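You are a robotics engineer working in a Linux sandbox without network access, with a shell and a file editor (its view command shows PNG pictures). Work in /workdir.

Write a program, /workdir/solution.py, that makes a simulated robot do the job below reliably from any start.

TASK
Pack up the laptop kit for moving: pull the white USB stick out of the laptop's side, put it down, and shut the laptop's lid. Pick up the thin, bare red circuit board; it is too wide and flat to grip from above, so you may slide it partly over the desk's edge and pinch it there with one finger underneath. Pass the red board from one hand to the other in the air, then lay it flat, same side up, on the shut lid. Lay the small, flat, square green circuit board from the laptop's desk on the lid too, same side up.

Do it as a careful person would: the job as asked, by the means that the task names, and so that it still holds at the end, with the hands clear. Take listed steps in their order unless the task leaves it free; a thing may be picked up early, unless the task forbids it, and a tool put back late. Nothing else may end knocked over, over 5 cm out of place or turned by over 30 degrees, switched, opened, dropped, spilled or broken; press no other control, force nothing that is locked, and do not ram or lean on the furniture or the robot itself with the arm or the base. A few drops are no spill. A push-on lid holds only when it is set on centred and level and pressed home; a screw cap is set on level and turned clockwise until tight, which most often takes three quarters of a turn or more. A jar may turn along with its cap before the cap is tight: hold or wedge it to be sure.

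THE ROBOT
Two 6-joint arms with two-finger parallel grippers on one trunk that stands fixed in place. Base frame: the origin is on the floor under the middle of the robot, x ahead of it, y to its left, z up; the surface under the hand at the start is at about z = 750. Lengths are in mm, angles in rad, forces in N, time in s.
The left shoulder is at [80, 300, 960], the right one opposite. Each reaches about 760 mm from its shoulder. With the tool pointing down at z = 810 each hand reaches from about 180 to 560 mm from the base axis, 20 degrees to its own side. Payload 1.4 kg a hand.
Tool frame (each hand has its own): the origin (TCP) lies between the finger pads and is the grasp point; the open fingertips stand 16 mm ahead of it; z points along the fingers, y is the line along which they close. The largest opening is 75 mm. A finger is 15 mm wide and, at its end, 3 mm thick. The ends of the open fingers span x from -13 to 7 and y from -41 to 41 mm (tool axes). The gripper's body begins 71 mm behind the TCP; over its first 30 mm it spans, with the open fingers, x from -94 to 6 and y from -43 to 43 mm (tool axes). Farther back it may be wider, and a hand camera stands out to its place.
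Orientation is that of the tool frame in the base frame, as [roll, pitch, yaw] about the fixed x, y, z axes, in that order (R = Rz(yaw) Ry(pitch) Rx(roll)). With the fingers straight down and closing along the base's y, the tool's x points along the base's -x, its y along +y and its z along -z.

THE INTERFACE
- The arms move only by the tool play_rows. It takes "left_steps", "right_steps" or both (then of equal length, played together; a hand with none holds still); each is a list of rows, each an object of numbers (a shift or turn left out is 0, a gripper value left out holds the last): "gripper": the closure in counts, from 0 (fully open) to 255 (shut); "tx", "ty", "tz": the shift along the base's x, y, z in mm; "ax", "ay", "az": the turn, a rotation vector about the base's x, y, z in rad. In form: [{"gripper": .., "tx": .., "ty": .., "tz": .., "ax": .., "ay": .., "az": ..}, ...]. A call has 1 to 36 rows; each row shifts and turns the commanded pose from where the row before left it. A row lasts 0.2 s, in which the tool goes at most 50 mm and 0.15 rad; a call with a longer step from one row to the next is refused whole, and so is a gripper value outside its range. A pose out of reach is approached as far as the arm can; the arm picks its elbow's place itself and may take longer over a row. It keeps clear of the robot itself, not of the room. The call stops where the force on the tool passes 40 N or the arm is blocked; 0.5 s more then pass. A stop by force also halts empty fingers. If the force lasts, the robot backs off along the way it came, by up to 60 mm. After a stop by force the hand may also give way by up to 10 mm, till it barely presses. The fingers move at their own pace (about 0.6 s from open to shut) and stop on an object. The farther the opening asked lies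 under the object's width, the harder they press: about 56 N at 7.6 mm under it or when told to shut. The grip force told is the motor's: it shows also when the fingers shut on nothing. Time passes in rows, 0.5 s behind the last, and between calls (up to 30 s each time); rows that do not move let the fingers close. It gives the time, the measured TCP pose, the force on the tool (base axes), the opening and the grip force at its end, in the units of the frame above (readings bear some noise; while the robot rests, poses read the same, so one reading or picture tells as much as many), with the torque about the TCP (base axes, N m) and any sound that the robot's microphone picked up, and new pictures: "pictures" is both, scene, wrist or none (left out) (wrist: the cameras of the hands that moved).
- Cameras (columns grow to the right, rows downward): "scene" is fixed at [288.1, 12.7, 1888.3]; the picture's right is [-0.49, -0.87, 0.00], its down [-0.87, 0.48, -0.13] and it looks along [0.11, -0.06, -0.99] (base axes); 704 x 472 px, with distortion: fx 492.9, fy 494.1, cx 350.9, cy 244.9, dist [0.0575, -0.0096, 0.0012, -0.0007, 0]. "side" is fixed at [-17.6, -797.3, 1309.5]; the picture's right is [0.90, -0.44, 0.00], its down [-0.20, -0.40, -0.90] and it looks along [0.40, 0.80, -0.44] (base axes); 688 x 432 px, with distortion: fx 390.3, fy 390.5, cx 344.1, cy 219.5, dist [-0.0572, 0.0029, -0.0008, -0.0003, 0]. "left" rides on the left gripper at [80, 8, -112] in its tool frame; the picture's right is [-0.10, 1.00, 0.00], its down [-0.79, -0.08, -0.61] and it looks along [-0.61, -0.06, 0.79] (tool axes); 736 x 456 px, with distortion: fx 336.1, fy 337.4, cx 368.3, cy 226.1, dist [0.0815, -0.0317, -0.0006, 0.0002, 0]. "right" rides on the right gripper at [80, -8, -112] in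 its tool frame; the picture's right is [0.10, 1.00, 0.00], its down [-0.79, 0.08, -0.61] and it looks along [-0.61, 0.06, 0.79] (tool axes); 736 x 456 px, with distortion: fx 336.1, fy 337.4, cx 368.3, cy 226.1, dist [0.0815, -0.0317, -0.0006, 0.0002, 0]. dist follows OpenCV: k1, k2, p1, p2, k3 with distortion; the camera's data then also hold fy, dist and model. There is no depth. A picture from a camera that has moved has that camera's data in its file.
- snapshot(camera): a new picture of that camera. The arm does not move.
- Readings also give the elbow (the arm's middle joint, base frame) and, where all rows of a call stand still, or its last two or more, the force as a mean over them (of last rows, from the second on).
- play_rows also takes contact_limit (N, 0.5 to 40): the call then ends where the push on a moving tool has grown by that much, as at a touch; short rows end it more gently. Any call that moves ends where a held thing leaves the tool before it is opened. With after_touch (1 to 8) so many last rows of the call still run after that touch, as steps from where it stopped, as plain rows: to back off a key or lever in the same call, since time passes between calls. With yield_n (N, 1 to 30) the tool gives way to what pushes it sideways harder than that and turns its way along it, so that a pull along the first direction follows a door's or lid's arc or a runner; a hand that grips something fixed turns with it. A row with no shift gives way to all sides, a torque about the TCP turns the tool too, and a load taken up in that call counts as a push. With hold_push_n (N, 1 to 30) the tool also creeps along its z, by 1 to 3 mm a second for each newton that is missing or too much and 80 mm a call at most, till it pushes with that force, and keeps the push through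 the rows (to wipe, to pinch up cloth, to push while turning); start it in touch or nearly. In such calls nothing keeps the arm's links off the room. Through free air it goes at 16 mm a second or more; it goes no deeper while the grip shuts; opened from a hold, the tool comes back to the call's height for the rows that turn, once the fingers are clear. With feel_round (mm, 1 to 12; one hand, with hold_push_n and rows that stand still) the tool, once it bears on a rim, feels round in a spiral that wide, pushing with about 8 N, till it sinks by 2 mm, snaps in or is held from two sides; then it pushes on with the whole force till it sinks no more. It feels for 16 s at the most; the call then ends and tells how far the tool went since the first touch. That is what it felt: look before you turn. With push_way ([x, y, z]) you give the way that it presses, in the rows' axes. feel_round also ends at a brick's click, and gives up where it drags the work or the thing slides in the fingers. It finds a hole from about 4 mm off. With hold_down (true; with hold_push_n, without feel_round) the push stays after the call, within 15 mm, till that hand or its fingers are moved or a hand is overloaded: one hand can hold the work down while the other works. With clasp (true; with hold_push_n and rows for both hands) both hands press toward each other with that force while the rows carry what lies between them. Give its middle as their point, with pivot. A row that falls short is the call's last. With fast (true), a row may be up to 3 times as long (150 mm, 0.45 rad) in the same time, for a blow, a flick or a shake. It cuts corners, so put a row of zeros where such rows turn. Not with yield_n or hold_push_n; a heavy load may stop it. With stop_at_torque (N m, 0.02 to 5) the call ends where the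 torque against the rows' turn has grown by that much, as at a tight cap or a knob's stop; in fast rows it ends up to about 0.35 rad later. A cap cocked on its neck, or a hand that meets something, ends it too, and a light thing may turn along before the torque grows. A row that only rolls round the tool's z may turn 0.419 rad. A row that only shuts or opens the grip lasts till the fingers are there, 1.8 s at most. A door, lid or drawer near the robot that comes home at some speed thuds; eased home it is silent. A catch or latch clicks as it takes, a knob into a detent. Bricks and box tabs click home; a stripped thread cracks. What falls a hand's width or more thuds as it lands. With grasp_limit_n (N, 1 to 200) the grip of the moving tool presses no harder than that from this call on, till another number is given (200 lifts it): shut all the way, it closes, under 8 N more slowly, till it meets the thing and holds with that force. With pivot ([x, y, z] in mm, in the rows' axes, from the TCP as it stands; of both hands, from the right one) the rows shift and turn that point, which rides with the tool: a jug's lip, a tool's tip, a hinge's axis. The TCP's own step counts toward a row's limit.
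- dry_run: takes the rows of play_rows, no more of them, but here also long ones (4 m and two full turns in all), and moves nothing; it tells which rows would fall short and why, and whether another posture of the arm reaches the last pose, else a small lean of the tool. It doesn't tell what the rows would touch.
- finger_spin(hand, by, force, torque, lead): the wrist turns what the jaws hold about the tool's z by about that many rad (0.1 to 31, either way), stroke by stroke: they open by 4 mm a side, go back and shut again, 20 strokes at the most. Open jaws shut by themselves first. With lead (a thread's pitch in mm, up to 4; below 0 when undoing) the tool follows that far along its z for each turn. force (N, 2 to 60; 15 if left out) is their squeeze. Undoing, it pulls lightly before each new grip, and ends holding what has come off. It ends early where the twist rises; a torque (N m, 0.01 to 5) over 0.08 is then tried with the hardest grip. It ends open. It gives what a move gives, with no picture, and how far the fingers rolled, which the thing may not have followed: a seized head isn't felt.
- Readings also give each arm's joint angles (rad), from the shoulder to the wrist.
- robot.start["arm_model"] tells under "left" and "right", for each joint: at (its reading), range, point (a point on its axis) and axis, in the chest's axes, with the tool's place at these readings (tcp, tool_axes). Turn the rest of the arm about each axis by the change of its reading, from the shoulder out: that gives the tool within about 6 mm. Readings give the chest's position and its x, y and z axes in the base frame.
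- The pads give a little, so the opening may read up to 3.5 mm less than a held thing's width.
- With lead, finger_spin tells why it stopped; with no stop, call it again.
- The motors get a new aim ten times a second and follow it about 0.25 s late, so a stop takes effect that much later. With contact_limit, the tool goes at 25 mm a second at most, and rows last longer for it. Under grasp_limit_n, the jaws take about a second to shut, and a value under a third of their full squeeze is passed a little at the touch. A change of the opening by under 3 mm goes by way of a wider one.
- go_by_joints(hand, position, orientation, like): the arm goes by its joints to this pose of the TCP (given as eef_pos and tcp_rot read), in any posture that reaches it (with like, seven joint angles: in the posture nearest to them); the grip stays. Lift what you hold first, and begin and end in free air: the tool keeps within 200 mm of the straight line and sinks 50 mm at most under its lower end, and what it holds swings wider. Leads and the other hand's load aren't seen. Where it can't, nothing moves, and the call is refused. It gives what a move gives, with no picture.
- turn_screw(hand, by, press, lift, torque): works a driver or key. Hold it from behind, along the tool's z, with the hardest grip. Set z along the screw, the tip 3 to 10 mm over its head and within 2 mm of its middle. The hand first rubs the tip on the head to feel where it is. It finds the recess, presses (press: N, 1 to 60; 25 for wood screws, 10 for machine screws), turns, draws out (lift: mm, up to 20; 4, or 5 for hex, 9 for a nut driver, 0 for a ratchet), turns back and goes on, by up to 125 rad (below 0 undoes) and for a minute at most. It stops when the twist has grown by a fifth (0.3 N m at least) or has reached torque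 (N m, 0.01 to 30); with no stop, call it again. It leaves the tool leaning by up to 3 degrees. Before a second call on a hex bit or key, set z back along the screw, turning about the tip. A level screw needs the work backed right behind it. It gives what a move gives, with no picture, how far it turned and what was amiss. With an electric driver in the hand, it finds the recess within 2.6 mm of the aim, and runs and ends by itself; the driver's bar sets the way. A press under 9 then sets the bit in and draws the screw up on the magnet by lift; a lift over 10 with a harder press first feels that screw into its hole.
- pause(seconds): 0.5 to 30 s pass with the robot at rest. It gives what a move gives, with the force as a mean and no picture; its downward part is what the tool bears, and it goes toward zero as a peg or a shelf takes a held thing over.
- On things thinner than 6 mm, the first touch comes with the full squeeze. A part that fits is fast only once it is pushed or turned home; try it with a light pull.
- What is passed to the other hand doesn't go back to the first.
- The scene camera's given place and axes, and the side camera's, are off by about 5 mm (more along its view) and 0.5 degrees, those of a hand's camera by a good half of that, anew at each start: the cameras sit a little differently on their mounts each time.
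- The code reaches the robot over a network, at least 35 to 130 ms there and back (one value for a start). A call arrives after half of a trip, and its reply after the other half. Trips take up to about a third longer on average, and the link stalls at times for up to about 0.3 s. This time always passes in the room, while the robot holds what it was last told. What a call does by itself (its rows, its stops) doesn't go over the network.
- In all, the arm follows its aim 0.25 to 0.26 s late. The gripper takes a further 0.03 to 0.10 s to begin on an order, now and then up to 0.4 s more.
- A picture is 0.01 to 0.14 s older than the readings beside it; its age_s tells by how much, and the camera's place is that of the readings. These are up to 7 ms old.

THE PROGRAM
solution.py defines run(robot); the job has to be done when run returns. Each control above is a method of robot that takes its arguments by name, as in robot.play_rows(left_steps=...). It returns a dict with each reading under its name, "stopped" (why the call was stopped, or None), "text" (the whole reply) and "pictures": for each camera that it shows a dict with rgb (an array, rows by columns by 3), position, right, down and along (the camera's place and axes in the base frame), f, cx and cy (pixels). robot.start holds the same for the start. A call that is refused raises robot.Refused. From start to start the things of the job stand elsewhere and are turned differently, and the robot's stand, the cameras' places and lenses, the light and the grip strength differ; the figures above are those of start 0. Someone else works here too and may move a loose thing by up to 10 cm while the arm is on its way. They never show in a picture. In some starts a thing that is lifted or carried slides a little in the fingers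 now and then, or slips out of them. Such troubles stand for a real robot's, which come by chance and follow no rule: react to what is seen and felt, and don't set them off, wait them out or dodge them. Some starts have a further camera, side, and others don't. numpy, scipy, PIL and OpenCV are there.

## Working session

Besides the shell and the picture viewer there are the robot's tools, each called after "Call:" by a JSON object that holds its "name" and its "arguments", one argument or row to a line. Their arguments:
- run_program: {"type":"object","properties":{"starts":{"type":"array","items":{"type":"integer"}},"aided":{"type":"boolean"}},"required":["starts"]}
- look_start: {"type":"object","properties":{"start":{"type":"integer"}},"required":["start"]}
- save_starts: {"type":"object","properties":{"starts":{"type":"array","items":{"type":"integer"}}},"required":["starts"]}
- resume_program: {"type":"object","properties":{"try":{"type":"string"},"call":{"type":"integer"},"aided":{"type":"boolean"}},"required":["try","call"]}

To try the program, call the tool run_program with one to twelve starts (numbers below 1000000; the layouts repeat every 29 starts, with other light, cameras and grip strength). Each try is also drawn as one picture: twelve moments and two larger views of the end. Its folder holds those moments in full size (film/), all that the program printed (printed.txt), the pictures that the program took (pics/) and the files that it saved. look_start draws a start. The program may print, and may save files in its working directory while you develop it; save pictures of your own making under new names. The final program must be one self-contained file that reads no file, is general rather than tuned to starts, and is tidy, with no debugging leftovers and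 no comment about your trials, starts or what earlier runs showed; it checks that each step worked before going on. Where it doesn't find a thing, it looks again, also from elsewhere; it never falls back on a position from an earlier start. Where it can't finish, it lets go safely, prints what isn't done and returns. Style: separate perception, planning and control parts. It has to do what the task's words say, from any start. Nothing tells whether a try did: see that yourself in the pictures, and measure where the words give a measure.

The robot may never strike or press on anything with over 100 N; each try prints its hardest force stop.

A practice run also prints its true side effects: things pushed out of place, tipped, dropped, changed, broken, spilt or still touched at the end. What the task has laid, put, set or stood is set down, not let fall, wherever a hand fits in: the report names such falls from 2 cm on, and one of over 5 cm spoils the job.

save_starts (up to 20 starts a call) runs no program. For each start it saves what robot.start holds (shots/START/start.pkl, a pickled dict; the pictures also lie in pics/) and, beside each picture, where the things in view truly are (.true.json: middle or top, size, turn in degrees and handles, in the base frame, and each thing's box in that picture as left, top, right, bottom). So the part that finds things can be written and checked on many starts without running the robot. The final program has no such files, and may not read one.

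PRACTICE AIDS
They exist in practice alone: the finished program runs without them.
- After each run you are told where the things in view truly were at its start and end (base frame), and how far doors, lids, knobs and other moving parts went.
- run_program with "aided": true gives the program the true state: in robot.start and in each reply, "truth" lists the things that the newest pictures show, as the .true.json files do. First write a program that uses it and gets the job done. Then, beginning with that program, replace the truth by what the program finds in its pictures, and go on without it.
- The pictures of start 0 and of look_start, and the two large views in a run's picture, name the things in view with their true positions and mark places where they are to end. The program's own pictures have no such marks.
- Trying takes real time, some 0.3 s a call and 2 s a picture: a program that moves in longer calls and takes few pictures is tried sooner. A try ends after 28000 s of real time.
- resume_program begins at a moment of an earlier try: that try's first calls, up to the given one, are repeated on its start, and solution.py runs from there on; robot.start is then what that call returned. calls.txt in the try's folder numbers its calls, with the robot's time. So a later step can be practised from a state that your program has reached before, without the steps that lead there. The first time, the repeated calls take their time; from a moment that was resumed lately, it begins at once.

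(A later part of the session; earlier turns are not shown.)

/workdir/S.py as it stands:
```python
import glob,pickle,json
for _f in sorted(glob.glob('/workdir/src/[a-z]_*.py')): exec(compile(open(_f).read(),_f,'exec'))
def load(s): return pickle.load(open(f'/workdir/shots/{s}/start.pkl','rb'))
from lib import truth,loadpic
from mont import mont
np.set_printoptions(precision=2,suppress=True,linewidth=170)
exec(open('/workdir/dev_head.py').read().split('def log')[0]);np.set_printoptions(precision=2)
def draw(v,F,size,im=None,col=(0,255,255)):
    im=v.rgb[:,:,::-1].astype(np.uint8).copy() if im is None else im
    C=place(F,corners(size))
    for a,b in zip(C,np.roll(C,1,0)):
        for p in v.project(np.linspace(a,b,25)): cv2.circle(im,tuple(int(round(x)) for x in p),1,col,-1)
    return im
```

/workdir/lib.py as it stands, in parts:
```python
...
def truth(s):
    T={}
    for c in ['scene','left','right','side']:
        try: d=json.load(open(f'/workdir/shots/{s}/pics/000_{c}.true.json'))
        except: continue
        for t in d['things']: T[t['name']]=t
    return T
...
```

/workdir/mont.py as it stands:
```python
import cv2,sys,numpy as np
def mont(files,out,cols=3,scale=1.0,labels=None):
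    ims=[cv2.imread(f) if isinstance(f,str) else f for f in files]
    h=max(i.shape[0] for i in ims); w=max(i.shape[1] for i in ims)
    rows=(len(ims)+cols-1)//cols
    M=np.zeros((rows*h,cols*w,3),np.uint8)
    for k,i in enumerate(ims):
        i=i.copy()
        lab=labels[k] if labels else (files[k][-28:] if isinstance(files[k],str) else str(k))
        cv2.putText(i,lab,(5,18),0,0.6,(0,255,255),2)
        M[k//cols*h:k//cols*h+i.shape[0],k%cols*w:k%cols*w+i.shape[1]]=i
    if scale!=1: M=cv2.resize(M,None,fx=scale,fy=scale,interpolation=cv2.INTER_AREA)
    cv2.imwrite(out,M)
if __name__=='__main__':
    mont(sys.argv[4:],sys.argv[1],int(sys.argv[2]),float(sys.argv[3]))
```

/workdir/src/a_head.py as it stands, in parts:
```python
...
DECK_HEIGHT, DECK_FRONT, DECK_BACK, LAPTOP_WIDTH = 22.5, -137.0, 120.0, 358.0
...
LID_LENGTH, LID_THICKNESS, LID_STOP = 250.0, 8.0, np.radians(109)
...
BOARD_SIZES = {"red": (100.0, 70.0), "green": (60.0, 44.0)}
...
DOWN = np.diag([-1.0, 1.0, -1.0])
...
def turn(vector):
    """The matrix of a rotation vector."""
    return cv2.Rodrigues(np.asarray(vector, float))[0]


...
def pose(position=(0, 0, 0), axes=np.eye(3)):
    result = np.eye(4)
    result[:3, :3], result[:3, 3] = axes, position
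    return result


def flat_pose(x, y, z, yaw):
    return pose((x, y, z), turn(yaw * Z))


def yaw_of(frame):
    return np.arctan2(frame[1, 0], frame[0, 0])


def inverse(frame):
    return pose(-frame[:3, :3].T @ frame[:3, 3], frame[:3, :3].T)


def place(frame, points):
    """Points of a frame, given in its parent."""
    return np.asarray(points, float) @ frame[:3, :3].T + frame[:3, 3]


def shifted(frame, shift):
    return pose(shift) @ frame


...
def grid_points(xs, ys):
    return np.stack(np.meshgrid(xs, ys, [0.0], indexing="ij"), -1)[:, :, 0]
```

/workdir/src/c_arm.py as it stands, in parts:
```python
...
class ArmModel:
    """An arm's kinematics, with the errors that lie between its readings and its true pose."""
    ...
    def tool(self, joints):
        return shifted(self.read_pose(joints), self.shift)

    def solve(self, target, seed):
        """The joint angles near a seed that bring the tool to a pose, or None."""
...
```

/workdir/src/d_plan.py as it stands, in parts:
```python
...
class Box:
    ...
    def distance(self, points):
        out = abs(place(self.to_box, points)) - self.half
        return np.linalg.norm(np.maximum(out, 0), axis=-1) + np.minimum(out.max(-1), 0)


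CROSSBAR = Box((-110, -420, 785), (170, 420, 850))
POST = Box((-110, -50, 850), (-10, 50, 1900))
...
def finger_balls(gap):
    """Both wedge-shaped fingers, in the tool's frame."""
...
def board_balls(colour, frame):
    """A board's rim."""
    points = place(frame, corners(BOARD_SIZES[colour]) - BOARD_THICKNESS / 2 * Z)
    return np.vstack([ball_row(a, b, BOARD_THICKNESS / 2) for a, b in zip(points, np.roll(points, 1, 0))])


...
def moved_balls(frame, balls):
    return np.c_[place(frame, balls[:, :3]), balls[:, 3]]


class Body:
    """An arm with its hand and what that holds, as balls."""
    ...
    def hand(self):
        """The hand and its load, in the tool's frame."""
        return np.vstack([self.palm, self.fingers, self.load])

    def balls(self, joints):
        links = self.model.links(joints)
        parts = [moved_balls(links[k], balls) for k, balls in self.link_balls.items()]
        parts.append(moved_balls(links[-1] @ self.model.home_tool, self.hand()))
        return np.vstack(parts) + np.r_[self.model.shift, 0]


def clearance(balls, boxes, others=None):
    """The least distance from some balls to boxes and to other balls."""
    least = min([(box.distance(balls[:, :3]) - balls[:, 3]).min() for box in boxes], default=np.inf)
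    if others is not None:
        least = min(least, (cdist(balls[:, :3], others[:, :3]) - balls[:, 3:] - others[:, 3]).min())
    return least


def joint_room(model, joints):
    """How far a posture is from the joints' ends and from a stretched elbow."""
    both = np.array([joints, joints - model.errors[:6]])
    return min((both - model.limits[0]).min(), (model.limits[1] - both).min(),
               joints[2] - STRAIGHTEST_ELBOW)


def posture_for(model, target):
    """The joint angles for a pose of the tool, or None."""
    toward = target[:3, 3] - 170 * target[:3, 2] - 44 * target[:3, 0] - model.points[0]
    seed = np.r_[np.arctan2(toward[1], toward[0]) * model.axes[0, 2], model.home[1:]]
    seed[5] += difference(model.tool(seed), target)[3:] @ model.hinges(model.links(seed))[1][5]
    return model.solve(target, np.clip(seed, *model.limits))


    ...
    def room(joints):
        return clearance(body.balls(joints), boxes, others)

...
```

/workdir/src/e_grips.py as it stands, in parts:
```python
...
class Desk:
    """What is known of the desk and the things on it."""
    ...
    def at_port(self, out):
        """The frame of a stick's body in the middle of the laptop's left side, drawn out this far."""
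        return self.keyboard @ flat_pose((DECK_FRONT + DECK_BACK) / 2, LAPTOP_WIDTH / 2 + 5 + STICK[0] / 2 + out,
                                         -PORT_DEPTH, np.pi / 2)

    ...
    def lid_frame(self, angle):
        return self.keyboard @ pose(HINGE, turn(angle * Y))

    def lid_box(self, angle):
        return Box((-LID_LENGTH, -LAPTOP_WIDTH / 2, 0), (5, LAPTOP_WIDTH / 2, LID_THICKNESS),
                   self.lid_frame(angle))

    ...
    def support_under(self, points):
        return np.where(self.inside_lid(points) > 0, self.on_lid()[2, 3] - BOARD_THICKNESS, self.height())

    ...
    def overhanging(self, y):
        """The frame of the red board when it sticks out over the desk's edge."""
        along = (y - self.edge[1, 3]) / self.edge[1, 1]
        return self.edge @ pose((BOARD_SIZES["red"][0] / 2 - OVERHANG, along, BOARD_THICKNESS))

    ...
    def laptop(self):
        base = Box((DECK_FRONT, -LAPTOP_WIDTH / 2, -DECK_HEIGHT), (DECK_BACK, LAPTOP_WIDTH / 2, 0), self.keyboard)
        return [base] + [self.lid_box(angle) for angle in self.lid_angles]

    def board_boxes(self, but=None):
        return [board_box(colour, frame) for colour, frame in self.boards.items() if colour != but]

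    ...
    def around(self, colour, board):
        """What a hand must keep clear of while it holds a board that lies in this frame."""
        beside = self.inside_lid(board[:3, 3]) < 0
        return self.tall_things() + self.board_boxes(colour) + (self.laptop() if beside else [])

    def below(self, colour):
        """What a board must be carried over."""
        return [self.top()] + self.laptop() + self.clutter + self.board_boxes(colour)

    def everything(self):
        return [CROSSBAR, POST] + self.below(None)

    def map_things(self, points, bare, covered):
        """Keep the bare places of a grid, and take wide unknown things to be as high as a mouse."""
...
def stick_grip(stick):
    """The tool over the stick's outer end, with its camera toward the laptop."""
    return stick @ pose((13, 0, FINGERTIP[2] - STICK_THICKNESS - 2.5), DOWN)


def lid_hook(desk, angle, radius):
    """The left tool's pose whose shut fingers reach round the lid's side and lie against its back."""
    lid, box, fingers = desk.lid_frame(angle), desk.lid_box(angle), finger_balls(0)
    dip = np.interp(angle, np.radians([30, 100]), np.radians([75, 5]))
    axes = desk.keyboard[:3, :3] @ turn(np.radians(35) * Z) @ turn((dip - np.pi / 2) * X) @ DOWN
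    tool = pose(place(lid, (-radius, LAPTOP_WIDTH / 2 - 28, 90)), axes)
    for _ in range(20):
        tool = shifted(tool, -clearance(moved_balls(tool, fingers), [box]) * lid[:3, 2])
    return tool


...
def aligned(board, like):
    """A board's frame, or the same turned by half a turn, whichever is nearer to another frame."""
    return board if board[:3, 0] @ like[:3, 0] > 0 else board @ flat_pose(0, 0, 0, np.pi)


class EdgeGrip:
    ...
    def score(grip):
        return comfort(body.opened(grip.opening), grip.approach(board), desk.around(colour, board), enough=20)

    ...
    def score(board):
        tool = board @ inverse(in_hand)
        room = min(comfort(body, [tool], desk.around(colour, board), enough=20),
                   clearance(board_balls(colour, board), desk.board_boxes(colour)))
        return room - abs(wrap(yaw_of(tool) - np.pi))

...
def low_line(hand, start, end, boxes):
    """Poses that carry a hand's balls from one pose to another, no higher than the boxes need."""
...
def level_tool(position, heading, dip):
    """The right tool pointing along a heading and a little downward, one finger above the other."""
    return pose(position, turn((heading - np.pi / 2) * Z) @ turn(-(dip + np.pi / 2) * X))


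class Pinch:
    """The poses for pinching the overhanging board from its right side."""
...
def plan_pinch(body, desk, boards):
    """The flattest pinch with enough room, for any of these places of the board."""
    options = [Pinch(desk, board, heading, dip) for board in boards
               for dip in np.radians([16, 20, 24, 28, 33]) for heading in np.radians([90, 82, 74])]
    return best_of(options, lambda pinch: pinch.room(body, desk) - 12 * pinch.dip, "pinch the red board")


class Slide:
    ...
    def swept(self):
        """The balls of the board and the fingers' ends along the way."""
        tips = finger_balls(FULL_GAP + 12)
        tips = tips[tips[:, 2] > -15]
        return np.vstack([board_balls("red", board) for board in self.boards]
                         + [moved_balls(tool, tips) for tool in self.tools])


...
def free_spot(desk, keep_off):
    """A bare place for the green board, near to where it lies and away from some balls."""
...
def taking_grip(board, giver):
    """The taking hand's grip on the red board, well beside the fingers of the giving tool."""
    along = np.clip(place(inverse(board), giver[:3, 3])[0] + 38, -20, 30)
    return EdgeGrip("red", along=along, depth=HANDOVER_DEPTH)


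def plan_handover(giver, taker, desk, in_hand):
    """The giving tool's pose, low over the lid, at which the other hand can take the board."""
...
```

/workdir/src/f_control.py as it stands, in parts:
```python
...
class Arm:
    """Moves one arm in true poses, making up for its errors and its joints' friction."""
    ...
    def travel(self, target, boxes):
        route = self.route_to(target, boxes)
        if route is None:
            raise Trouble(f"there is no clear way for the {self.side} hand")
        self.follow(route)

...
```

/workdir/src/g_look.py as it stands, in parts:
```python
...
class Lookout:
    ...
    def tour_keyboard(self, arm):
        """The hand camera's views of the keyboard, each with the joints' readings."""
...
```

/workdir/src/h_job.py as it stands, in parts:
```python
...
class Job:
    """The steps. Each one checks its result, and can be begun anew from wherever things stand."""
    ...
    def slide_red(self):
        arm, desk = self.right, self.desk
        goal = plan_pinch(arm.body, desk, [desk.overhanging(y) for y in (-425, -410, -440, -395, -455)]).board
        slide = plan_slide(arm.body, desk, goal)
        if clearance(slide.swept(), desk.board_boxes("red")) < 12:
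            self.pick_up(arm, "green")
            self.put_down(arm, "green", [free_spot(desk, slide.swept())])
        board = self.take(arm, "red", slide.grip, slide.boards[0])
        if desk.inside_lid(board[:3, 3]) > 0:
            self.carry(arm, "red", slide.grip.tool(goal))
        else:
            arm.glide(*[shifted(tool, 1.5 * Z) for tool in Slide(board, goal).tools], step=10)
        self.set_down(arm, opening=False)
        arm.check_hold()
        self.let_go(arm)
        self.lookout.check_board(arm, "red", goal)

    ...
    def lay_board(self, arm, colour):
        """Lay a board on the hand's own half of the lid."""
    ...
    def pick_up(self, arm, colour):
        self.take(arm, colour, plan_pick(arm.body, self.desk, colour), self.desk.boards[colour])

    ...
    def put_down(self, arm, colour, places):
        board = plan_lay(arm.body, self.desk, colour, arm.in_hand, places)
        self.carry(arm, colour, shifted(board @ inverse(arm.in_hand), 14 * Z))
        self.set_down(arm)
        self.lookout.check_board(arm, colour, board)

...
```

```bash
cd /workdir && cat > dry.py <<'E'
"""Runs the job against an ideal robot with true places, to find planning errors."""
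import sys,time,traceback
from S import *
def dry(s,red=None,green=None,verbose=False):
    st=load(s);T=truth(s)
    class R:
        start=st;Refused=KeyError
    job=Job(R());desk=job.desk;c=np.array(T['laptop']['centre'],float)
    world={}
    for col,n,o in(('red','bare circuit board',red),('green','control board',green)):
        t=T[n];x,y,yaw=o or (*t['centre'][:2],t['yaw']);world[col]=flat_pose(x,y,754.6,np.radians(yaw))
    notes=[];rows=[0]
    def play(self,r,**o): self.readings=self.aim.copy();rows[0]+=len(r)
    def set_gap(self,g):
        self.gap=g;self.body.set_gap(g)
    def grip(self,name,w): self.set_gap(w-.5);self.held=(name,w)
    rel=Arm._release=getattr(Arm,'_release',Arm.release)
    def release(self,gap=75):
        if self.held and 'board' in self.held[0] and not self.partner.held:
            F=self.tool()@self.in_hand;world[self.held[0].split()[0]]=flat_pose(*F[:2,3],float(desk.support_under(F[:3,3]))+4.6,yaw_of(F))
        if self.held and 'stick' in self.held[0]: world['out']=45
        rel(self,gap)
    fol=Arm._follow=getattr(Arm,'_follow',Arm.follow)
    worst={}
    def follow(self,path,*a,**k):
        name=[f.name for f in traceback.extract_stack()[:-1] if f.name not in('glide','travel')][-1]
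        for q in path[::2]:
            b=self.body.balls(q)
            for key,v in(('bar',clearance(b,[CROSSBAR,POST])),('joint',joint_room(self.model,q)*100),('arm',clearance(b,[],self.partner.balls()) if not self.partner.held else 99)):
                if v<worst.get(key,(1e9,))[0]: worst[key]=(round(v),name)
        fol(self,path,*a,**k)
    Arm.play=play;Arm.set_gap=set_gap;Arm.grip=grip;Arm.release=release;Arm.fix_command=lambda s:None;Arm.follow=follow;Arm.look=lambda s:None
    L=job.lookout
    desk.keyboard=flat_pose(c[0]+10.6,c[1]+11.6,772.5,np.radians(3.48))
    def calibrate():
        for a in(job.left,job.right):
            n=len(L.tour_keyboard(a))
            if n<7: notes.append('views %d'%n)
    def fs():
        job.left.set_gap(75);job.left.travel(shifted(stick_grip(desk.at_port(10)),45*Z),desk.everything());return desk.at_port(world.get('out',0))@pose((0,-3,0))
    def survey():
        job.right.set_gap(75)
        for spot in ((250,-340),(340,-340),(430,-340)): job.right.travel(pose((*spot,960),DOWN),desk.everything())
        desk.boards.update({k:world[k] for k in BOARD_SIZES});desk.edge=flat_pose(c[0]-229,-350,750,0)
        P=grid_points(np.arange(180,640,4.),np.arange(-660,-60,4.))+750*Z
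        cov=Box(c+(36,-447,-20),c+(156,-377,20)).distance(P)<0
        lead=cdist(P.reshape(-1,3)[:,:2],np.linspace(c[:2]+(-23,-193),c[:2]+(75,-357),60)).min(1).reshape(P.shape[:2])<4
        for b in desk.board_boxes()+desk.laptop(): cov|=b.distance(P)<2
        desk.map_things(P,~cov&~lead,cov|lead)
    def check_board(arm,col,exp): desk.boards[col]=aligned(world[col],exp);return desk.boards[col]
    L.find_stick=fs;L.survey=survey;L.check_board=check_board;L.keyboard_shows=lambda:False
    class O: pass
    def fb(v,col,pl,*a): o=O();o.frame=pl;return o
    globals()['find_board']=fb
    bo=globals().setdefault('_bo',best_of)
    def best(options,score,what):
        sc=[]
        def s2(o): sc.append(score(o));return sc[-1]
        try: return bo(options,s2,what)
        finally: notes.append('%s %.0f/%d'%(' '.join(w for w in what.split() if w not in('the','board')),max(sc),np.argmax(sc)))
    globals()['best_of']=best
    t=time.process_time()
    try:
        for f in(calibrate,job.unplug_stick,job.shut_lid,job.pass_red,lambda:job.lay_board(job.left,'red'),lambda:job.lay_board(job.right,'green'),job.clear_hands): f()
        res='ok'
    except Trouble as e:
        res='FAIL %s @%s'%(e,'/'.join(f.name for f in traceback.extract_tb(sys.exc_info()[2])[1:]))
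    print(s,res,'%.0fs'%(time.process_time()-t),rows[0],'; '.join(notes),worst,flush=True)
if __name__=='__main__':
    for s in map(int,sys.argv[1:]): dry(s)
E
export OMP_NUM_THREADS=1 OPENBLAS_NUM_THREADS=1; (python3 dry.py $(seq 0 14) > /tmp/d1.txt 2>&1 &  python3 dry.py $(seq 15 28) > /tmp/d2.txt 2>&1; wait); cat /tmp/d1.txt /tmp/d2.txt
```

```text
0 FAIL the fingers did not come to rest on a shut lid @shut_lid 3s 384  {'bar': (104, 'tour_keyboard'), 'joint': (1, 'shut_lid'), 'arm': (138, 'tour_keyboard')}
1 FAIL the fingers did not come to rest on a shut lid @shut_lid 3s 384  {'bar': (104, 'tour_keyboard'), 'joint': (1, 'shut_lid'), 'arm': (138, 'tour_keyboard')}
2 FAIL the fingers did not come to rest on a shut lid @shut_lid 3s 386  {'bar': (104, 'tour_keyboard'), 'joint': (5, 'shut_lid'), 'arm': (146, 'tour_keyboard')}
3 FAIL there is no room to shut the lid @shut_lid/plan_lid/best_of 2s 298  {'bar': (104, 'tour_keyboard'), 'joint': (10, 'tour_keyboard'), 'arm': (86, 'tour_keyboard')}
4 FAIL there is no room to shut the lid @shut_lid/plan_lid/best_of 2s 298  {'bar': (104, 'tour_keyboard'), 'joint': (10, 'tour_keyboard'), 'arm': (86, 'tour_keyboard')}
5 FAIL the fingers did not come to rest on a shut lid @shut_lid 3s 384  {'bar': (104, 'tour_keyboard'), 'joint': (1, 'shut_lid'), 'arm': (138, 'tour_keyboard')}
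6 FAIL the fingers did not come to rest on a shut lid @shut_lid 3s 387  {'bar': (54, 'tour_keyboard'), 'joint': (26, 'tour_keyboard'), 'arm': (139, 'tour_keyboard')}
7 FAIL the fingers did not come to rest on a shut lid @shut_lid 3s 386  {'bar': (104, 'tour_keyboard'), 'joint': (5, 'shut_lid'), 'arm': (146, 'tour_keyboard')}
8 FAIL there is no room to shut the lid @shut_lid/plan_lid/best_of 3s 298  {'bar': (104, 'tour_keyboard'), 'joint': (10, 'tour_keyboard'), 'arm': (86, 'tour_keyboard')}
9 FAIL there is no room to shut the lid @shut_lid/plan_lid/best_of 3s 298  {'bar': (104, 'tour_keyboard'), 'joint': (10, 'tour_keyboard'), 'arm': (86, 'tour_keyboard')}
10 FAIL the fingers did not come to rest on a shut lid @shut_lid 3s 390  {'bar': (54, 'tour_keyboard'), 'joint': (32, 'unplug_stick'), 'arm': (163, 'tour_keyboard')}
11 FAIL the fingers did not come to rest on a shut lid @shut_lid 3s 386  {'bar': (104, 'tour_keyboard'), 'joint': (5, 'shut_lid'), 'arm': (143, 'tour_keyboard')}
12 FAIL the fingers did not come to rest on a shut lid @shut_lid 3s 384  {'bar': (104, 'tour_keyboard'), 'joint': (1, 'shut_lid'), 'arm': (138, 'tour_keyboard')}
13 FAIL the fingers did not come to rest on a shut lid @shut_lid 3s 386  {'bar': (104, 'tour_keyboard'), 'joint': (5, 'shut_lid'), 'arm': (143, 'tour_keyboard')}
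14 FAIL the fingers did not come to rest on a shut lid @shut_lid 3s 384  {'bar': (104, 'tour_keyboard'), 'joint': (1, 'shut_lid'), 'arm': (138, 'tour_keyboard')}
15 FAIL the fingers did not come to rest on a shut lid @shut_lid 3s 387  {'bar': (54, 'tour_keyboard'), 'joint': (26, 'tour_keyboard'), 'arm': (139, 'tour_keyboard')}
16 FAIL the fingers did not come to rest on a shut lid @shut_lid 3s 387  {'bar': (54, 'tour_keyboard'), 'joint': (26, 'tour_keyboard'), 'arm': (139, 'tour_keyboard')}
17 FAIL the fingers did not come to rest on a shut lid @shut_lid 3s 387  {'bar': (54, 'tour_keyboard'), 'joint': (26, 'tour_keyboard'), 'arm': (139, 'tour_keyboard')}
18 FAIL the fingers did not come to rest on a shut lid @shut_lid 3s 390  {'bar': (54, 'tour_keyboard'), 'joint': (32, 'unplug_stick'), 'arm': (163, 'tour_keyboard')}
19 FAIL the fingers did not come to rest on a shut lid @shut_lid 3s 386  {'bar': (104, 'tour_keyboard'), 'joint': (5, 'shut_lid'), 'arm': (147, 'tour_keyboard')}
20 FAIL the fingers did not come to rest on a shut lid @shut_lid 3s 384  {'bar': (104, 'tour_keyboard'), 'joint': (1, 'shut_lid'), 'arm': (138, 'tour_keyboard')}
21 FAIL the fingers did not come to rest on a shut lid @shut_lid 3s 387  {'bar': (54, 'tour_keyboard'), 'joint': (11, 'tour_keyboard'), 'arm': (91, 'tour_keyboard')}
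22 FAIL the fingers did not come to rest on a shut lid @shut_lid 3s 384  {'bar': (104, 'tour_keyboard'), 'joint': (1, 'shut_lid'), 'arm': (138, 'tour_keyboard')}
23 FAIL the fingers did not come to rest on a shut lid @shut_lid 3s 387  {'bar': (54, 'tour_keyboard'), 'joint': (26, 'tour_keyboard'), 'arm': (139, 'tour_keyboard')}
24 FAIL the fingers did not come to rest on a shut lid @shut_lid 3s 387  {'bar': (54, 'tour_keyboard'), 'joint': (26, 'tour_keyboard'), 'arm': (139, 'tour_keyboard')}
25 FAIL the fingers did not come to rest on a shut lid @shut_lid 3s 387  {'bar': (54, 'tour_keyboard'), 'joint': (26, 'tour_keyboard'), 'arm': (139, 'tour_keyboard')}
26 FAIL there is no room to shut the lid @shut_lid/plan_lid/best_of 2s 298  {'bar': (104, 'tour_keyboard'), 'joint': (10, 'tour_keyboard'), 'arm': (86, 'tour_keyboard')}
27 FAIL the fingers did not come to rest on a shut lid @shut_lid 3s 386  {'bar': (104, 'tour_keyboard'), 'joint': (5, 'shut_lid'), 'arm': (145, 'tour_keyboard')}
28 FAIL the fingers did not come to rest on a shut lid @shut_lid 3s 386  {'bar': (104, 'tour_keyboard'), 'joint': (5, 'shut_lid'), 'arm': (146, 'tour_keyboard')}
```

```bash
cd /workdir && cat > t30.py <<'E'
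from S import *
st=load(3);m=ArmModel(st,'left');b=Body(m,'left');b.set_gap(0)
def hook(desk, angle, radius,yaw,dip0,inset=28):
    lid, box, fingers = desk.lid_frame(angle), desk.lid_box(angle), finger_balls(0)
    dip = np.interp(angle, np.radians([30, 100]), np.radians([75, dip0]))
    axes = desk.keyboard[:3, :3] @ turn(np.radians(yaw) * Z) @ turn((dip - np.pi / 2) * X) @ DOWN
    tool = pose(place(lid, (-radius, LAPTOP_WIDTH / 2 - inset, 90)), axes)
    for _ in range(20):
        tool = shifted(tool, -clearance(moved_balls(tool, fingers), [box]) * lid[:3, 2])
    return tool
for cy in(77,27,-23):
  d=Desk(flat_pose(504.6,cy+11.6,772.5,np.radians(3.48)))
  for r,yaw,dip in((185,35,5),(170,35,5),(155,35,5),(185,42,5),(170,42,5),(185,35,15),(185,35,-5)):
    h=hook(d,LID_STOP,r,yaw,dip);be=shifted(h,12*d.lid_frame(LID_STOP)[:3,2])
    qs=[posture_for(m,t) for t in(be@pose(-95*Z),be,h,hook(d,1.2,r,yaw,dip),hook(d,.6,r,yaw,dip),hook(d,0,r,yaw,dip))]
    print(cy,r,yaw,dip,[None if q is None else (round(float(q[2]),2),round(float(joint_room(m,q)),2)) for q in qs],h[:3,3],'tip',place(inverse(d.keyboard),place(h,(0,0,15)))[1].round(), 'palm',round(clearance(moved_balls(h,b.palm),[d.lid_box(LID_STOP)])))
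  print(qs[0],qs[1])
E
python3 t30.py
```

```text
77 185 35 5 [(1.12, 0.17), (0.69, -0.26), (0.85, -0.1), (1.43, 0.48), (1.59, 0.64), (1.94, 0.99)] [706.96 252.18 936.46] tip 139.0 palm 30
77 170 35 5 [(1.16, 0.21), (0.76, -0.19), (0.91, -0.04), (1.43, 0.48), (1.54, 0.59), (1.86, 0.91)] [702.08 251.89 922.28] tip 139.0 palm 30
77 155 35 5 [(1.2, 0.25), (0.82, -0.13), (0.96, 0.01), (1.42, 0.47), (1.48, 0.53), (1.78, 0.83)] [697.21 251.59 908.1 ] tip 139.0 palm 30
77 185 42 5 [(1.36, 0.41), (0.93, -0.02), (1.05, 0.1), (1.52, 0.57), (1.65, 0.7), (1.98, 1.03)] [709.87 252.36 935.46] tip 140.0 palm 26
77 170 42 5 [(1.4, 0.44), (0.98, 0.03), (1.09, 0.14), (1.52, 0.57), (1.61, 0.66), (1.91, 0.96)] [704.99 252.07 921.28] tip 140.0 palm 26
77 185 35 15 [(0.89, -0.06), (0.28, -0.67), (0.65, -0.3), (1.33, 0.38), (1.58, 0.63), (1.94, 0.99)] [706.76 252.17 936.53] tip 139.0 palm 24
77 185 35 -5 [(1.14, 0.19), (0.76, -0.19), (0.92, -0.03), (1.52, 0.57), (1.6, 0.65), (1.94, 0.99)] [698.89 251.69 939.25] tip 139.0 palm 29
[-0.34  1.28  1.14 -1.12  0.34  1.82] [-0.19  1.43  0.76 -0.81  0.49  1.74]
27 185 35 5 [(1.25, 0.3), (0.8, -0.15), (0.94, -0.01), (1.5, 0.55), (1.59, 0.64), (1.93, 0.98)] [706.96 202.18 936.46] tip 139.0 palm 30
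27 170 35 5 [(1.29, 0.34), (0.86, -0.09), (0.99, 0.04), (1.5, 0.55), (1.54, 0.59), (1.85, 0.9)] [702.08 201.89 922.28] tip 139.0 palm 30
27 155 35 5 [(1.32, 0.37), (0.91, -0.04), (1.04, 0.09), (1.5, 0.55), (1.49, 0.54), (1.77, 0.82)] [697.21 201.59 908.1 ] tip 139.0 palm 30
27 185 42 5 [(1.46, 0.51), (1.0, 0.05), (1.11, 0.16), (1.58, 0.63), (1.66, 0.71), (1.97, 1.02)] [709.87 202.36 935.46] tip 140.0 palm 26
27 170 42 5 [(1.49, 0.53), (1.05, 0.1), (1.15, 0.2), (1.58, 0.63), (1.61, 0.66), (1.9, 0.95)] [704.99 202.07 921.28] tip 140.0 palm 26
27 185 35 15 [(1.09, 0.14), (0.62, -0.33), (0.8, -0.15), (1.4, 0.45), (1.58, 0.63), (1.93, 0.98)] [706.76 202.17 936.53] tip 139.0 palm 24
27 185 35 -5 [(1.28, 0.3), (0.87, -0.08), (1.0, 0.05), (1.6, 0.65), (1.61, 0.66), (1.93, 0.98)] [698.89 201.69 939.25] tip 139.0 palm 29
[-0.25  1.22  1.28 -1.13  0.43  1.76] [-0.1   1.38  0.87 -0.84  0.58  1.71]
-23 185 35 5 [(1.33, 0.38), (0.85, -0.1), (0.98, 0.03), (1.54, 0.59), (1.56, 0.61), (1.88, 0.93)] [706.96 152.18 936.46] tip 139.0 palm 30
-23 170 35 5 [(1.37, 0.42), (0.9, -0.05), (1.03, 0.08), (1.53, 0.58), (1.51, 0.56), (1.81, 0.86)] [702.08 151.89 922.28] tip 139.0 palm 30
-23 155 35 5 [(1.4, 0.45), (0.95, -0.0), (1.07, 0.12), (1.53, 0.58), (1.45, 0.5), (1.73, 0.78)] [697.21 151.59 908.1 ] tip 139.0 palm 30
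-23 185 42 5 [(1.52, 0.57), (1.03, 0.08), (1.13, 0.18), (1.6, 0.65), (1.62, 0.67), (1.93, 0.97)] [709.87 152.36 935.46] tip 140.0 palm 26
-23 170 42 5 [(1.55, 0.6), (1.07, 0.12), (1.17, 0.22), (1.6, 0.65), (1.57, 0.62), (1.85, 0.9)] [704.99 152.07 921.28] tip 140.0 palm 26
-23 185 35 15 [(1.2, 0.25), (0.7, -0.25), (0.86, -0.09), (1.43, 0.48), (1.55, 0.6), (1.88, 0.93)] [706.76 152.17 936.53] tip 139.0 palm 24
-23 185 35 -5 [(1.36, 0.33), (0.91, -0.04), (1.04, 0.09), (1.63, 0.68), (1.57, 0.62), (1.88, 0.93)] [698.89 151.69 939.25] tip 139.0 palm 29
[-0.16  1.17  1.36 -1.14  0.52  1.72] [-0.02  1.35  0.91 -0.84  0.66  1.68]
```

```bash
cd /workdir && sed -i 's/turn(np.radians(35) \* Z)/turn(np.radians(41) * Z)/; s/LAPTOP_WIDTH \/ 2 - 28, 90/LAPTOP_WIDTH \/ 2 - 32, 90/' src/e_grips.py && python3 - <<'E'
p='/workdir/dry.py';s=open(p).read()
s=s.replace("    L.find_stick=fs;","    has=job.height_above_support;job.height_above_support=lambda a,t=None: 0 if t is None else has(a,t)\n    L.find_stick=fs;")
open(p,'w').write(s)
E
export OMP_NUM_THREADS=1 OPENBLAS_NUM_THREADS=1; (python3 dry.py $(seq 0 14) > /tmp/d1.txt 2>&1 &  python3 dry.py $(seq 15 28) > /tmp/d2.txt 2>&1; wait); cat /tmp/d1.txt /tmp/d2.txt
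```

```text
Traceback (most recent call last):
  File "/workdir/dry.py", line 71, in <module>
    for s in map(int,sys.argv[1:]): dry(s)
                                    ~~~^^^
  File "/workdir/dry.py", line 65, in dry
    for f in(calibrate,job.unplug_stick,job.shut_lid,job.pass_red,lambda:job.lay_board(job.left,'red'),lambda:job.lay_board(job.right,'green'),job.clear_hands): f()
                                                                                                                                                                 ~^^
  File "/workdir/src/h_job.py", line 66, in pass_red
    self.slide_red()
    ~~~~~~~~~~~~~~^^
  File "/workdir/src/h_job.py", line 76, in slide_red
    self.put_down(arm, "green", [free_spot(desk, slide.swept())])
                                 ~~~~~~~~~^^^^^^^^^^^^^^^^^^^^^
  File "/workdir/src/e_grips.py", line 290, in free_spot
    score = (np.minimum(room, 52) - 0.04 * np.linalg.norm(points - desk.boards["green"][:3, 3], axis=1)
                                                                   ~~~~~~~~~~~^^^^^^^^^
KeyError: 'green'
15 FAIL the right hand cannot reach its place @pass_red/hand_over/carry/glide 5s 528  {'bar': (17, 'pinch_red'), 'joint': (11, 'pinch_red'), 'arm': (139, 'tour_keyboard')}
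Traceback (most recent call last):
  File "/workdir/dry.py", line 71, in <module>
    for s in map(int,sys.argv[1:]): dry(s)
                                    ~~~^^^
  File "/workdir/dry.py", line 65, in dry
    for f in(calibrate,job.unplug_stick,job.shut_lid,job.pass_red,lambda:job.lay_board(job.left,'red'),lambda:job.lay_board(job.right,'green'),job.clear_hands): f()
                                                                                                                                                                 ~^^
  File "/workdir/src/h_job.py", line 66, in pass_red
    self.slide_red()
    ~~~~~~~~~~~~~~^^
  File "/workdir/src/h_job.py", line 76, in slide_red
    self.put_down(arm, "green", [free_spot(desk, slide.swept())])
                                 ~~~~~~~~~^^^^^^^^^^^^^^^^^^^^^
  File "/workdir/src/e_grips.py", line 290, in free_spot
    score = (np.minimum(room, 52) - 0.04 * np.linalg.norm(points - desk.boards["green"][:3, 3], axis=1)
                                                                   ~~~~~~~~~~~^^^^^^^^^
KeyError: 'green'
```

```bash
cd /workdir && python3 - <<'E'
p='/workdir/src/h_job.py';s=open(p).read()
s=s.replace('''            self.pick_up(arm, "green")
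            self.put_down(arm, "green", [free_spot(desk, slide.swept())])
''','''            spot = free_spot(desk, slide.swept())
            self.pick_up(arm, "green")
            self.put_down(arm, "green", [spot])
''')
open(p,'w').write(s)
E
cat > t31.py <<'E'
from S import *
st=load(15);m=ArmModel(st,'right');b=Body(m,'right');ml=ArmModel(st,'left');bl=Body(ml,'left')
for cx,cy in((444,27),(494,77),(494,-23)):
    d=Desk(flat_pose(cx+10.6,cy+11.6,772.5,np.radians(3.48)));d.lid_angles=[0];d.edge=flat_pose(cx-229,-350,750,0)
    p=plan_pinch(b,d,[d.overhanging(y) for y in (-425,-410,-440,-395,-455)])
    print(cx,cy,np.degrees(p.dip),p.around[:3,3],p.around[:3,2],p.room(b,d))
    b.set_gap(5);b.load=board_balls('red',p.in_hand)
    h=plan_handover(b,bl,d,p.in_hand);print(h[:3,3],h[:3,2],posture_for(m,h))
    q=posture_for(m,p.over_desk)
    for t in low_line(b.hand(),p.over_desk,h,d.below('red'))[::3]:
        q2=m.solve(t,q);print(t[:3,3],q2,None if q2 is None else round(clearance(b.balls(q2),[CROSSBAR,POST])));q=q if q2 is None else q2
    b.load=np.zeros((0,4))
E
python3 t31.py
```

```text
444 27 24.000000000000004 [ 195.  -465.   752.3] [ 0.25  0.88 -0.41] 25.0
[372.73  30.88 829.27] [ 0.25  0.92 -0.3 ] [ 0.7   0.76  2.53 -1.36  0.99 -1.77]
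[ 255.  -465.   800.3] [-1.23  0.98  1.8   1.43  1.01  1.85] 53
[ 262.85 -431.94  800.3 ] [-1.16  0.92  1.94  1.33  0.95  1.89] 24
[ 270.7  -398.88  800.3 ] [-1.09  0.88  2.08  1.23  0.89  1.93] 0
[ 278.55 -365.82  800.3 ] [-1.    0.84  2.19  1.12  0.8   1.98] -5
[ 286.39 -332.77  800.3 ] None None
[ 294.24 -299.71  800.3 ] None None
[ 302.09 -266.65  800.3 ] None None
[ 309.94 -233.59  808.44] None None
[ 317.79 -200.53  828.3 ] None None
[ 325.64 -167.47  828.3 ] None None
[ 333.48 -134.41  826.3 ] None None
[ 341.33 -101.35  826.3 ] None None
[349.18 -68.3  826.3 ] None None
[357.03 -35.24 826.3 ] None None
[364.88  -2.18 824.3 ] None None
[372.73  30.88 824.3 ] None None
494 77 28.0 [ 245.  -450.   752.3] [ 0.12  0.87 -0.47] 25.0
[419.45  85.63 828.12] [ 0.25  0.92 -0.3 ] [ 0.73  0.83  2.23 -1.13  1.02 -1.76]
[ 305.  -450.   800.3] [-1.02  0.97  1.71  1.43  0.98  1.94] 67
[ 312.15 -416.52  800.3 ] [-0.95  0.91  1.85  1.33  0.91  1.99] 52
[ 319.31 -383.05  800.3 ] [-0.87  0.86  1.98  1.22  0.83  2.05] 48
[ 326.46 -349.57  800.3 ] None None
[ 333.61 -316.09  800.3 ] None None
[ 340.76 -282.62  800.3 ] None None
[ 347.92 -249.14  800.3 ] None None
[ 355.07 -215.66  800.3 ] None None
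[ 362.22 -182.18  806.32] None None
[ 369.38 -148.71  826.3 ] None None
[ 376.53 -115.23  826.3 ] None None
[383.68 -81.75 824.3 ] None None
[390.83 -48.28 824.3 ] None None
[397.99 -14.8  824.3 ] None None
[405.14  18.68 822.3 ] None None
[412.29  52.15 822.3 ] None None
[419.45  85.63 822.3 ] None None
494 -23 28.0 [ 245.  -450.   752.3] [ 0.12  0.87 -0.47] 25.0
[399.48 -15.58 828.12] [ 0.25  0.92 -0.3 ] [ 0.51  0.74  2.55 -1.3   0.82 -1.86]
[ 305.  -450.   800.3] [-1.02  0.97  1.71  1.43  0.98  1.94] 67
[ 312.09 -417.42  800.3 ] [-0.95  0.92  1.85  1.33  0.91  1.98] 52
[ 319.17 -384.84  800.3 ] [-0.87  0.87  1.97  1.23  0.83  2.04] 48
[ 326.26 -352.26  800.3 ] None None
[ 333.34 -319.67  800.3 ] None None
[ 340.43 -287.09  802.96] None None
[ 347.52 -254.51  826.3 ] None None
[ 354.6  -221.93  826.3 ] None None
[ 361.69 -189.35  826.3 ] None None
[ 368.78 -156.77  824.3 ] None None
[ 375.86 -124.19  824.3 ] None None
[382.95 -91.61 824.3 ] None None
[390.03 -59.02 822.3 ] None None
[397.12 -26.44 822.3 ] None None
```

```bash
cd /workdir && cat > t32.py <<'E'
from S import *
st=load(15);m=ArmModel(st,'right');b=Body(m,'right');b.set_gap(5)
d=Desk(flat_pose(494+10.6,38.6,772.5,np.radians(3.48)));d.lid_angles=[0];d.edge=flat_pose(265,-350,750,0)
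p=Pinch(d,d.overhanging(-425),np.radians(82),.4);b.load=board_balls('red',p.in_hand);print(p.in_hand)
def ik(t):
    best=None
    for seed in([-1,1,1.8,1.4,1,1.85],[0,1,1.6,1.3,1.6,1.5],[0,.8,1.8,.6,2.6,0],[0,.6,2.3,-1,2,-1.4],[.5,.7,2.3,-1.2,1,-1.7]):
        q=m.solve(t,seed)
        if q is not None and (best is None or joint_room(m,q)>joint_room(m,best)): best=q
    return best
for h in(80,110,140,170,200,230,260,290,320,350,380,410):
    print('heading',h)
    for x in(320,360,400,440):
        row=[]
        for y in(-480,-420,-360,-300,-240,-180,-100,-20):
            r='  -  '
            for dip in(17,25,32,40,48,56):
                t=level_tool((0,0,0),np.radians(h),np.radians(dip));t=shifted(t,np.array([x,y,750+16+35*np.sin(np.radians(dip))+(33 if y>-250 else 0)])-(t@p.in_hand)[:3,3])
                q=ik(t)
                if q is not None and joint_room(m,q)>.1 and clearance(b.balls(q),[CROSSBAR,POST])>25: r='%2d%+.0f '%(dip,q[5]*2);break
            row.append(r)
        print('  ',x,' '.join(row))
E
time python3 t32.py
```

```text
[[ 0.99 -0.14  0.   30.19]
 [ 0.    0.   -1.   -2.3 ]
 [ 0.14  0.99  0.   29.49]
 [ 0.    0.    0.    1.  ]]
heading 80
   320   -   25+4    -     -     -     -     -     -  
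   360   -     -   17+4    -     -     -     -     -  
   400   -     -     -     -     -     -     -     -  
   440   -     -     -     -     -     -     -     -  
heading 110
   320 56+4  48+4  40+4  25+4  25+4  17+4    -     -  
   360 56+4  48+4  40+4  32+4    -   17+4    -     -  
   400   -     -     -     -     -     -     -     -  
   440   -     -     -     -     -     -     -     -  
heading 140
   320   -   56+3  48+3  48+4  48+4    -     -     -  
   360   -     -   56+3  48+4    -     -     -     -  
   400   -     -     -   56+4    -     -     -     -  
   440   -     -     -     -     -     -     -     -  
heading 170
   320   -   56+3  56+3  56+3  56+3  56+4    -     -  
   360   -     -     -     -     -     -     -     -  
   400   -     -     -     -     -     -     -     -  
   440   -     -     -     -     -     -     -     -  
heading 200
   320 56+2  56+2  56+2  56+2    -     -     -     -  
   360   -     -     -     -     -     -     -     -  
   400   -     -     -     -     -     -     -     -  
   440   -     -     -     -     -     -     -     -  
heading 230
   320 32+2  40+2  40+2  48+2  56+2    -     -     -  
   360 48+1  48+1  48+2  56+2    -     -     -     -  
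   400   -     -     -     -     -     -     -     -  
   440   -     -     -     -     -     -     -     -  
heading 260
   320 17+1  17+2  25+2  32+2  48+2  56+2    -     -  
   360 17+1  17+2  25+2  40+1  48+1    -     -     -  
   400 17+1  25+1  32+1  40+1  56+1    -     -     -  
   440 32+0  40+1  56+1    -     -     -     -     -  
heading 290
   320 17-1  17-0  17+1  17+2  25+2  32+2  56+1    -  
   360 17-2  17-1  17+1  17+1  25+1  40+1    -     -  
   400 17-2  17-1  17+0  17+1  25+1  40+1    -     -  
   440 17-2  17-1  17+0  17+1  25+1    -     -     -  
heading 320
   320 40-2  40-2  40-1  40-1  32+0  32+1  32+1  48+1 
   360 32-2  25-2  25-2  25-1  25-0  25+0  25+1    -  
   400 25-3  25-2  17-2  17-1  17-1  17+0  17+1    -  
   440 25-2  17-2  17-2  17-2  17-1  17-0  17+0    -  
heading 350
   320 56-4  56-3  56-3  48-2  32-1  32-1  32-1  32-0 
   360 48-4  48-3  48-3  40-2  32-2  32-1  32-1  32-1 
   400 32-3  40-3  32-3  32-2  25-2  25-2  25-1  25-1 
   440 32-3  32-3  32-3  25-3  17-2  17-2  17-2  17-2 
heading 380
   320   -     -     -     -   56-3  48-2  48-2  48-2 
   360   -     -     -   56-3  48-3  40-3  32-2  32-2 
   400   -     -     -   48-3  40-3  32-3  32-2  32-2 
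   440   -     -   32-4  32-3  32-3  25-3  25-3  25-3 
heading 410
   320   -     -     -     -     -   56-4  56-3  56-3 
   360   -     -     -     -     -   48-4  40-3  40-3 
   400   -     -     -     -     -     -   32-3  25-3 
   440   -     -     -     -     -   25-4  25-3  25-3 
real	1m5.807s
user	1m5.898s
sys	0m0.060s
```

```bash
cd /workdir && cat > t33.py <<'E'
from S import *
st=load(15);m=ArmModel(st,'right');b=Body(m,'right');b.set_gap(5);ml=ArmModel(st,'left');bl=Body(ml,'left')
d=Desk(flat_pose(494+10.6,38.6,772.5,np.radians(3.48)));d.lid_angles=[0];d.edge=flat_pose(265,-350,750,0)
p=Pinch(d,d.overhanging(-425),np.radians(82),.4);b.load=board_balls('red',p.in_hand)
for dip in(17,25,33,42):
  for h in(95,105,115,125):
    print('dip',dip,'heading',h)
    for x in(310,340,370):
        row=[]
        for y in(-290,-260,-230,-200,-170,-140):
            t=level_tool((0,0,0),np.radians(h),np.radians(dip));t=shifted(t,np.array([x,y,750+20+35*np.sin(np.radians(dip))])-(t@p.in_hand)[:3,3])
            q=m.solve(t,[-.4,.9,2.,1.,.7,1.9]);q2=None if q is None else m.solve(t@pose(-50*Z),q)
            if q2 is None: row.append('      -       ');continue
            r=min(joint_room(m,q),joint_room(m,q2));c=clearance(b.balls(q),[CROSSBAR,POST])
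            B=t@p.in_hand;g=taking_grip(B,t).tool(B);ql=posture_for(ml,g)
            row.append('%4.2f %3d %5s'%(r,c,'-' if ql is None else '%.2f'%joint_room(ml,ql)))
        print('  ',x,' | '.join(row))
E
time python3 t33.py
```

```text
dip 17 heading 95
   310 0.06  24     - | 0.15  24     - | 0.13  24 -0.51 | 0.04  24 -0.06 |       -        |       -       
   340 0.00  54     - | 0.10  54     - | 0.09  54     - |       -        |       -        |       -       
   370       -        | 0.04  84     - | 0.04  84     - |       -        |       -        |       -       
dip 17 heading 105
   310       -        | 0.01  43     - | 0.09  43 -0.22 | 0.15  43  0.09 | 0.06  43  0.30 |       -       
   340       -        |       -        | 0.02  73     - | 0.10  73 -0.11 | 0.03  73  0.15 |       -       
   370       -        |       -        |       -        | 0.03 103 -0.43 | 0.00 103 -0.05 |       -       
dip 17 heading 115
   310       -        |       -        |       -        | 0.02  62  0.19 | 0.09  62  0.39 | 0.08  62  0.53
   340       -        |       -        |       -        |       -        | 0.01  92  0.26 | 0.07  92  0.44
   370       -        |       -        |       -        |       -        |       -        |       -       
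dip 17 heading 125
   310       -        |       -        |       -        |       -        |       -        |       -       
   340       -        |       -        |       -        |       -        |       -        |       -       
   370       -        |       -        |       -        |       -        |       -        |       -       
dip 25 heading 95
   310 0.12  23     - | 0.06  23 -0.39 |       -        |       -        |       -        |       -       
   340 0.07  53     - | 0.00  53     - |       -        |       -        |       -        |       -       
   370 0.02  83     - |       -        |       -        |       -        |       -        |       -       
dip 25 heading 105
   310 0.04  41     - | 0.12  41 -0.14 | 0.07  41  0.14 |       -        |       -        |       -       
   340       -        | 0.06  71 -0.43 | 0.03  71 -0.03 |       -        |       -        |       -       
   370       -        | 0.00 101     - |       -        |       -        |       -        |       -       
dip 25 heading 115
   310       -        |       -        | 0.07  59  0.25 | 0.09  59  0.44 | 0.01  59  0.49 |       -       
   340       -        |       -        |       -        | 0.07  89  0.32 |       -        |       -       
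   370       -        |       -        |       -        |       -        |       -        |       -       
dip 25 heading 125
   310       -        |       -        |       -        | 0.00  79  0.28 | 0.06  79  0.31 | 0.03  79  0.34
   340       -        |       -        |       -        |       -        |       -        | 0.02 109  0.39
   370       -        |       -        |       -        |       -        |       -        |       -       
dip 33 heading 95
   310 0.00  23 -0.34 |       -        |       -        |       -        |       -        |       -       
   340       -        |       -        |       -        |       -        |       -        |       -       
   370       -        |       -        |       -        |       -        |       -        |       -       
dip 33 heading 105
   310 0.10  39 -0.09 | 0.03  39  0.18 |       -        |       -        |       -        |       -       
   340 0.05  69 -0.33 |       -        |       -        |       -        |       -        |       -       
   370 0.01  99     - |       -        |       -        |       -        |       -        |       -       
dip 33 heading 115
   310 0.03  55  0.04 | 0.10  55  0.29 | 0.05  55  0.43 |       -        |       -        |       -       
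   340       -        | 0.04  85  0.15 | 0.02  85  0.36 |       -        |       -        |       -       
   370       -        |       -        |       -        |       -        |       -        |       -       
dip 33 heading 125
   310       -        |       -        | 0.05  74  0.25 | 0.07  74  0.28 |       -        |       -       
   340       -        |       -        |       -        | 0.04 104  0.33 |       -        |       -       
   370       -        |       -        |       -        |       -        |       -        |       -       
dip 42 heading 95
   310       -        |       -        |       -        |       -        |       -        |       -       
   340       -        |       -        |       -        |       -        |       -        |       -       
   370       -        |       -        |       -        |       -        |       -        |       -       
dip 42 heading 105
   310       -        |       -        |       -        |       -        |       -        |       -       
   340       -        |       -        |       -        |       -        |       -        |       -       
   370       -        |       -        |       -        |       -        |       -        |       -       
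dip 42 heading 115
   310 0.09  53  0.32 | 0.01  53  0.40 |       -        |       -        |       -        |       -       
   340 0.05  82  0.20 |       -        |       -        |       -        |       -        |       -       
   370 0.01 112  0.05 |       -        |       -        |       -        |       -        |       -       
dip 42 heading 125
   310 0.06  70  0.22 | 0.11  70  0.24 | 0.04  70  0.26 |       -        |       -        |       -       
   340       -        | 0.05  99  0.28 | 0.01  99  0.30 |       -        |       -        |       -       
   370       -        |       -        |       -        |       -        |       -        |       -       
real	0m2.474s
user	0m2.603s
sys	0m0.028s
```

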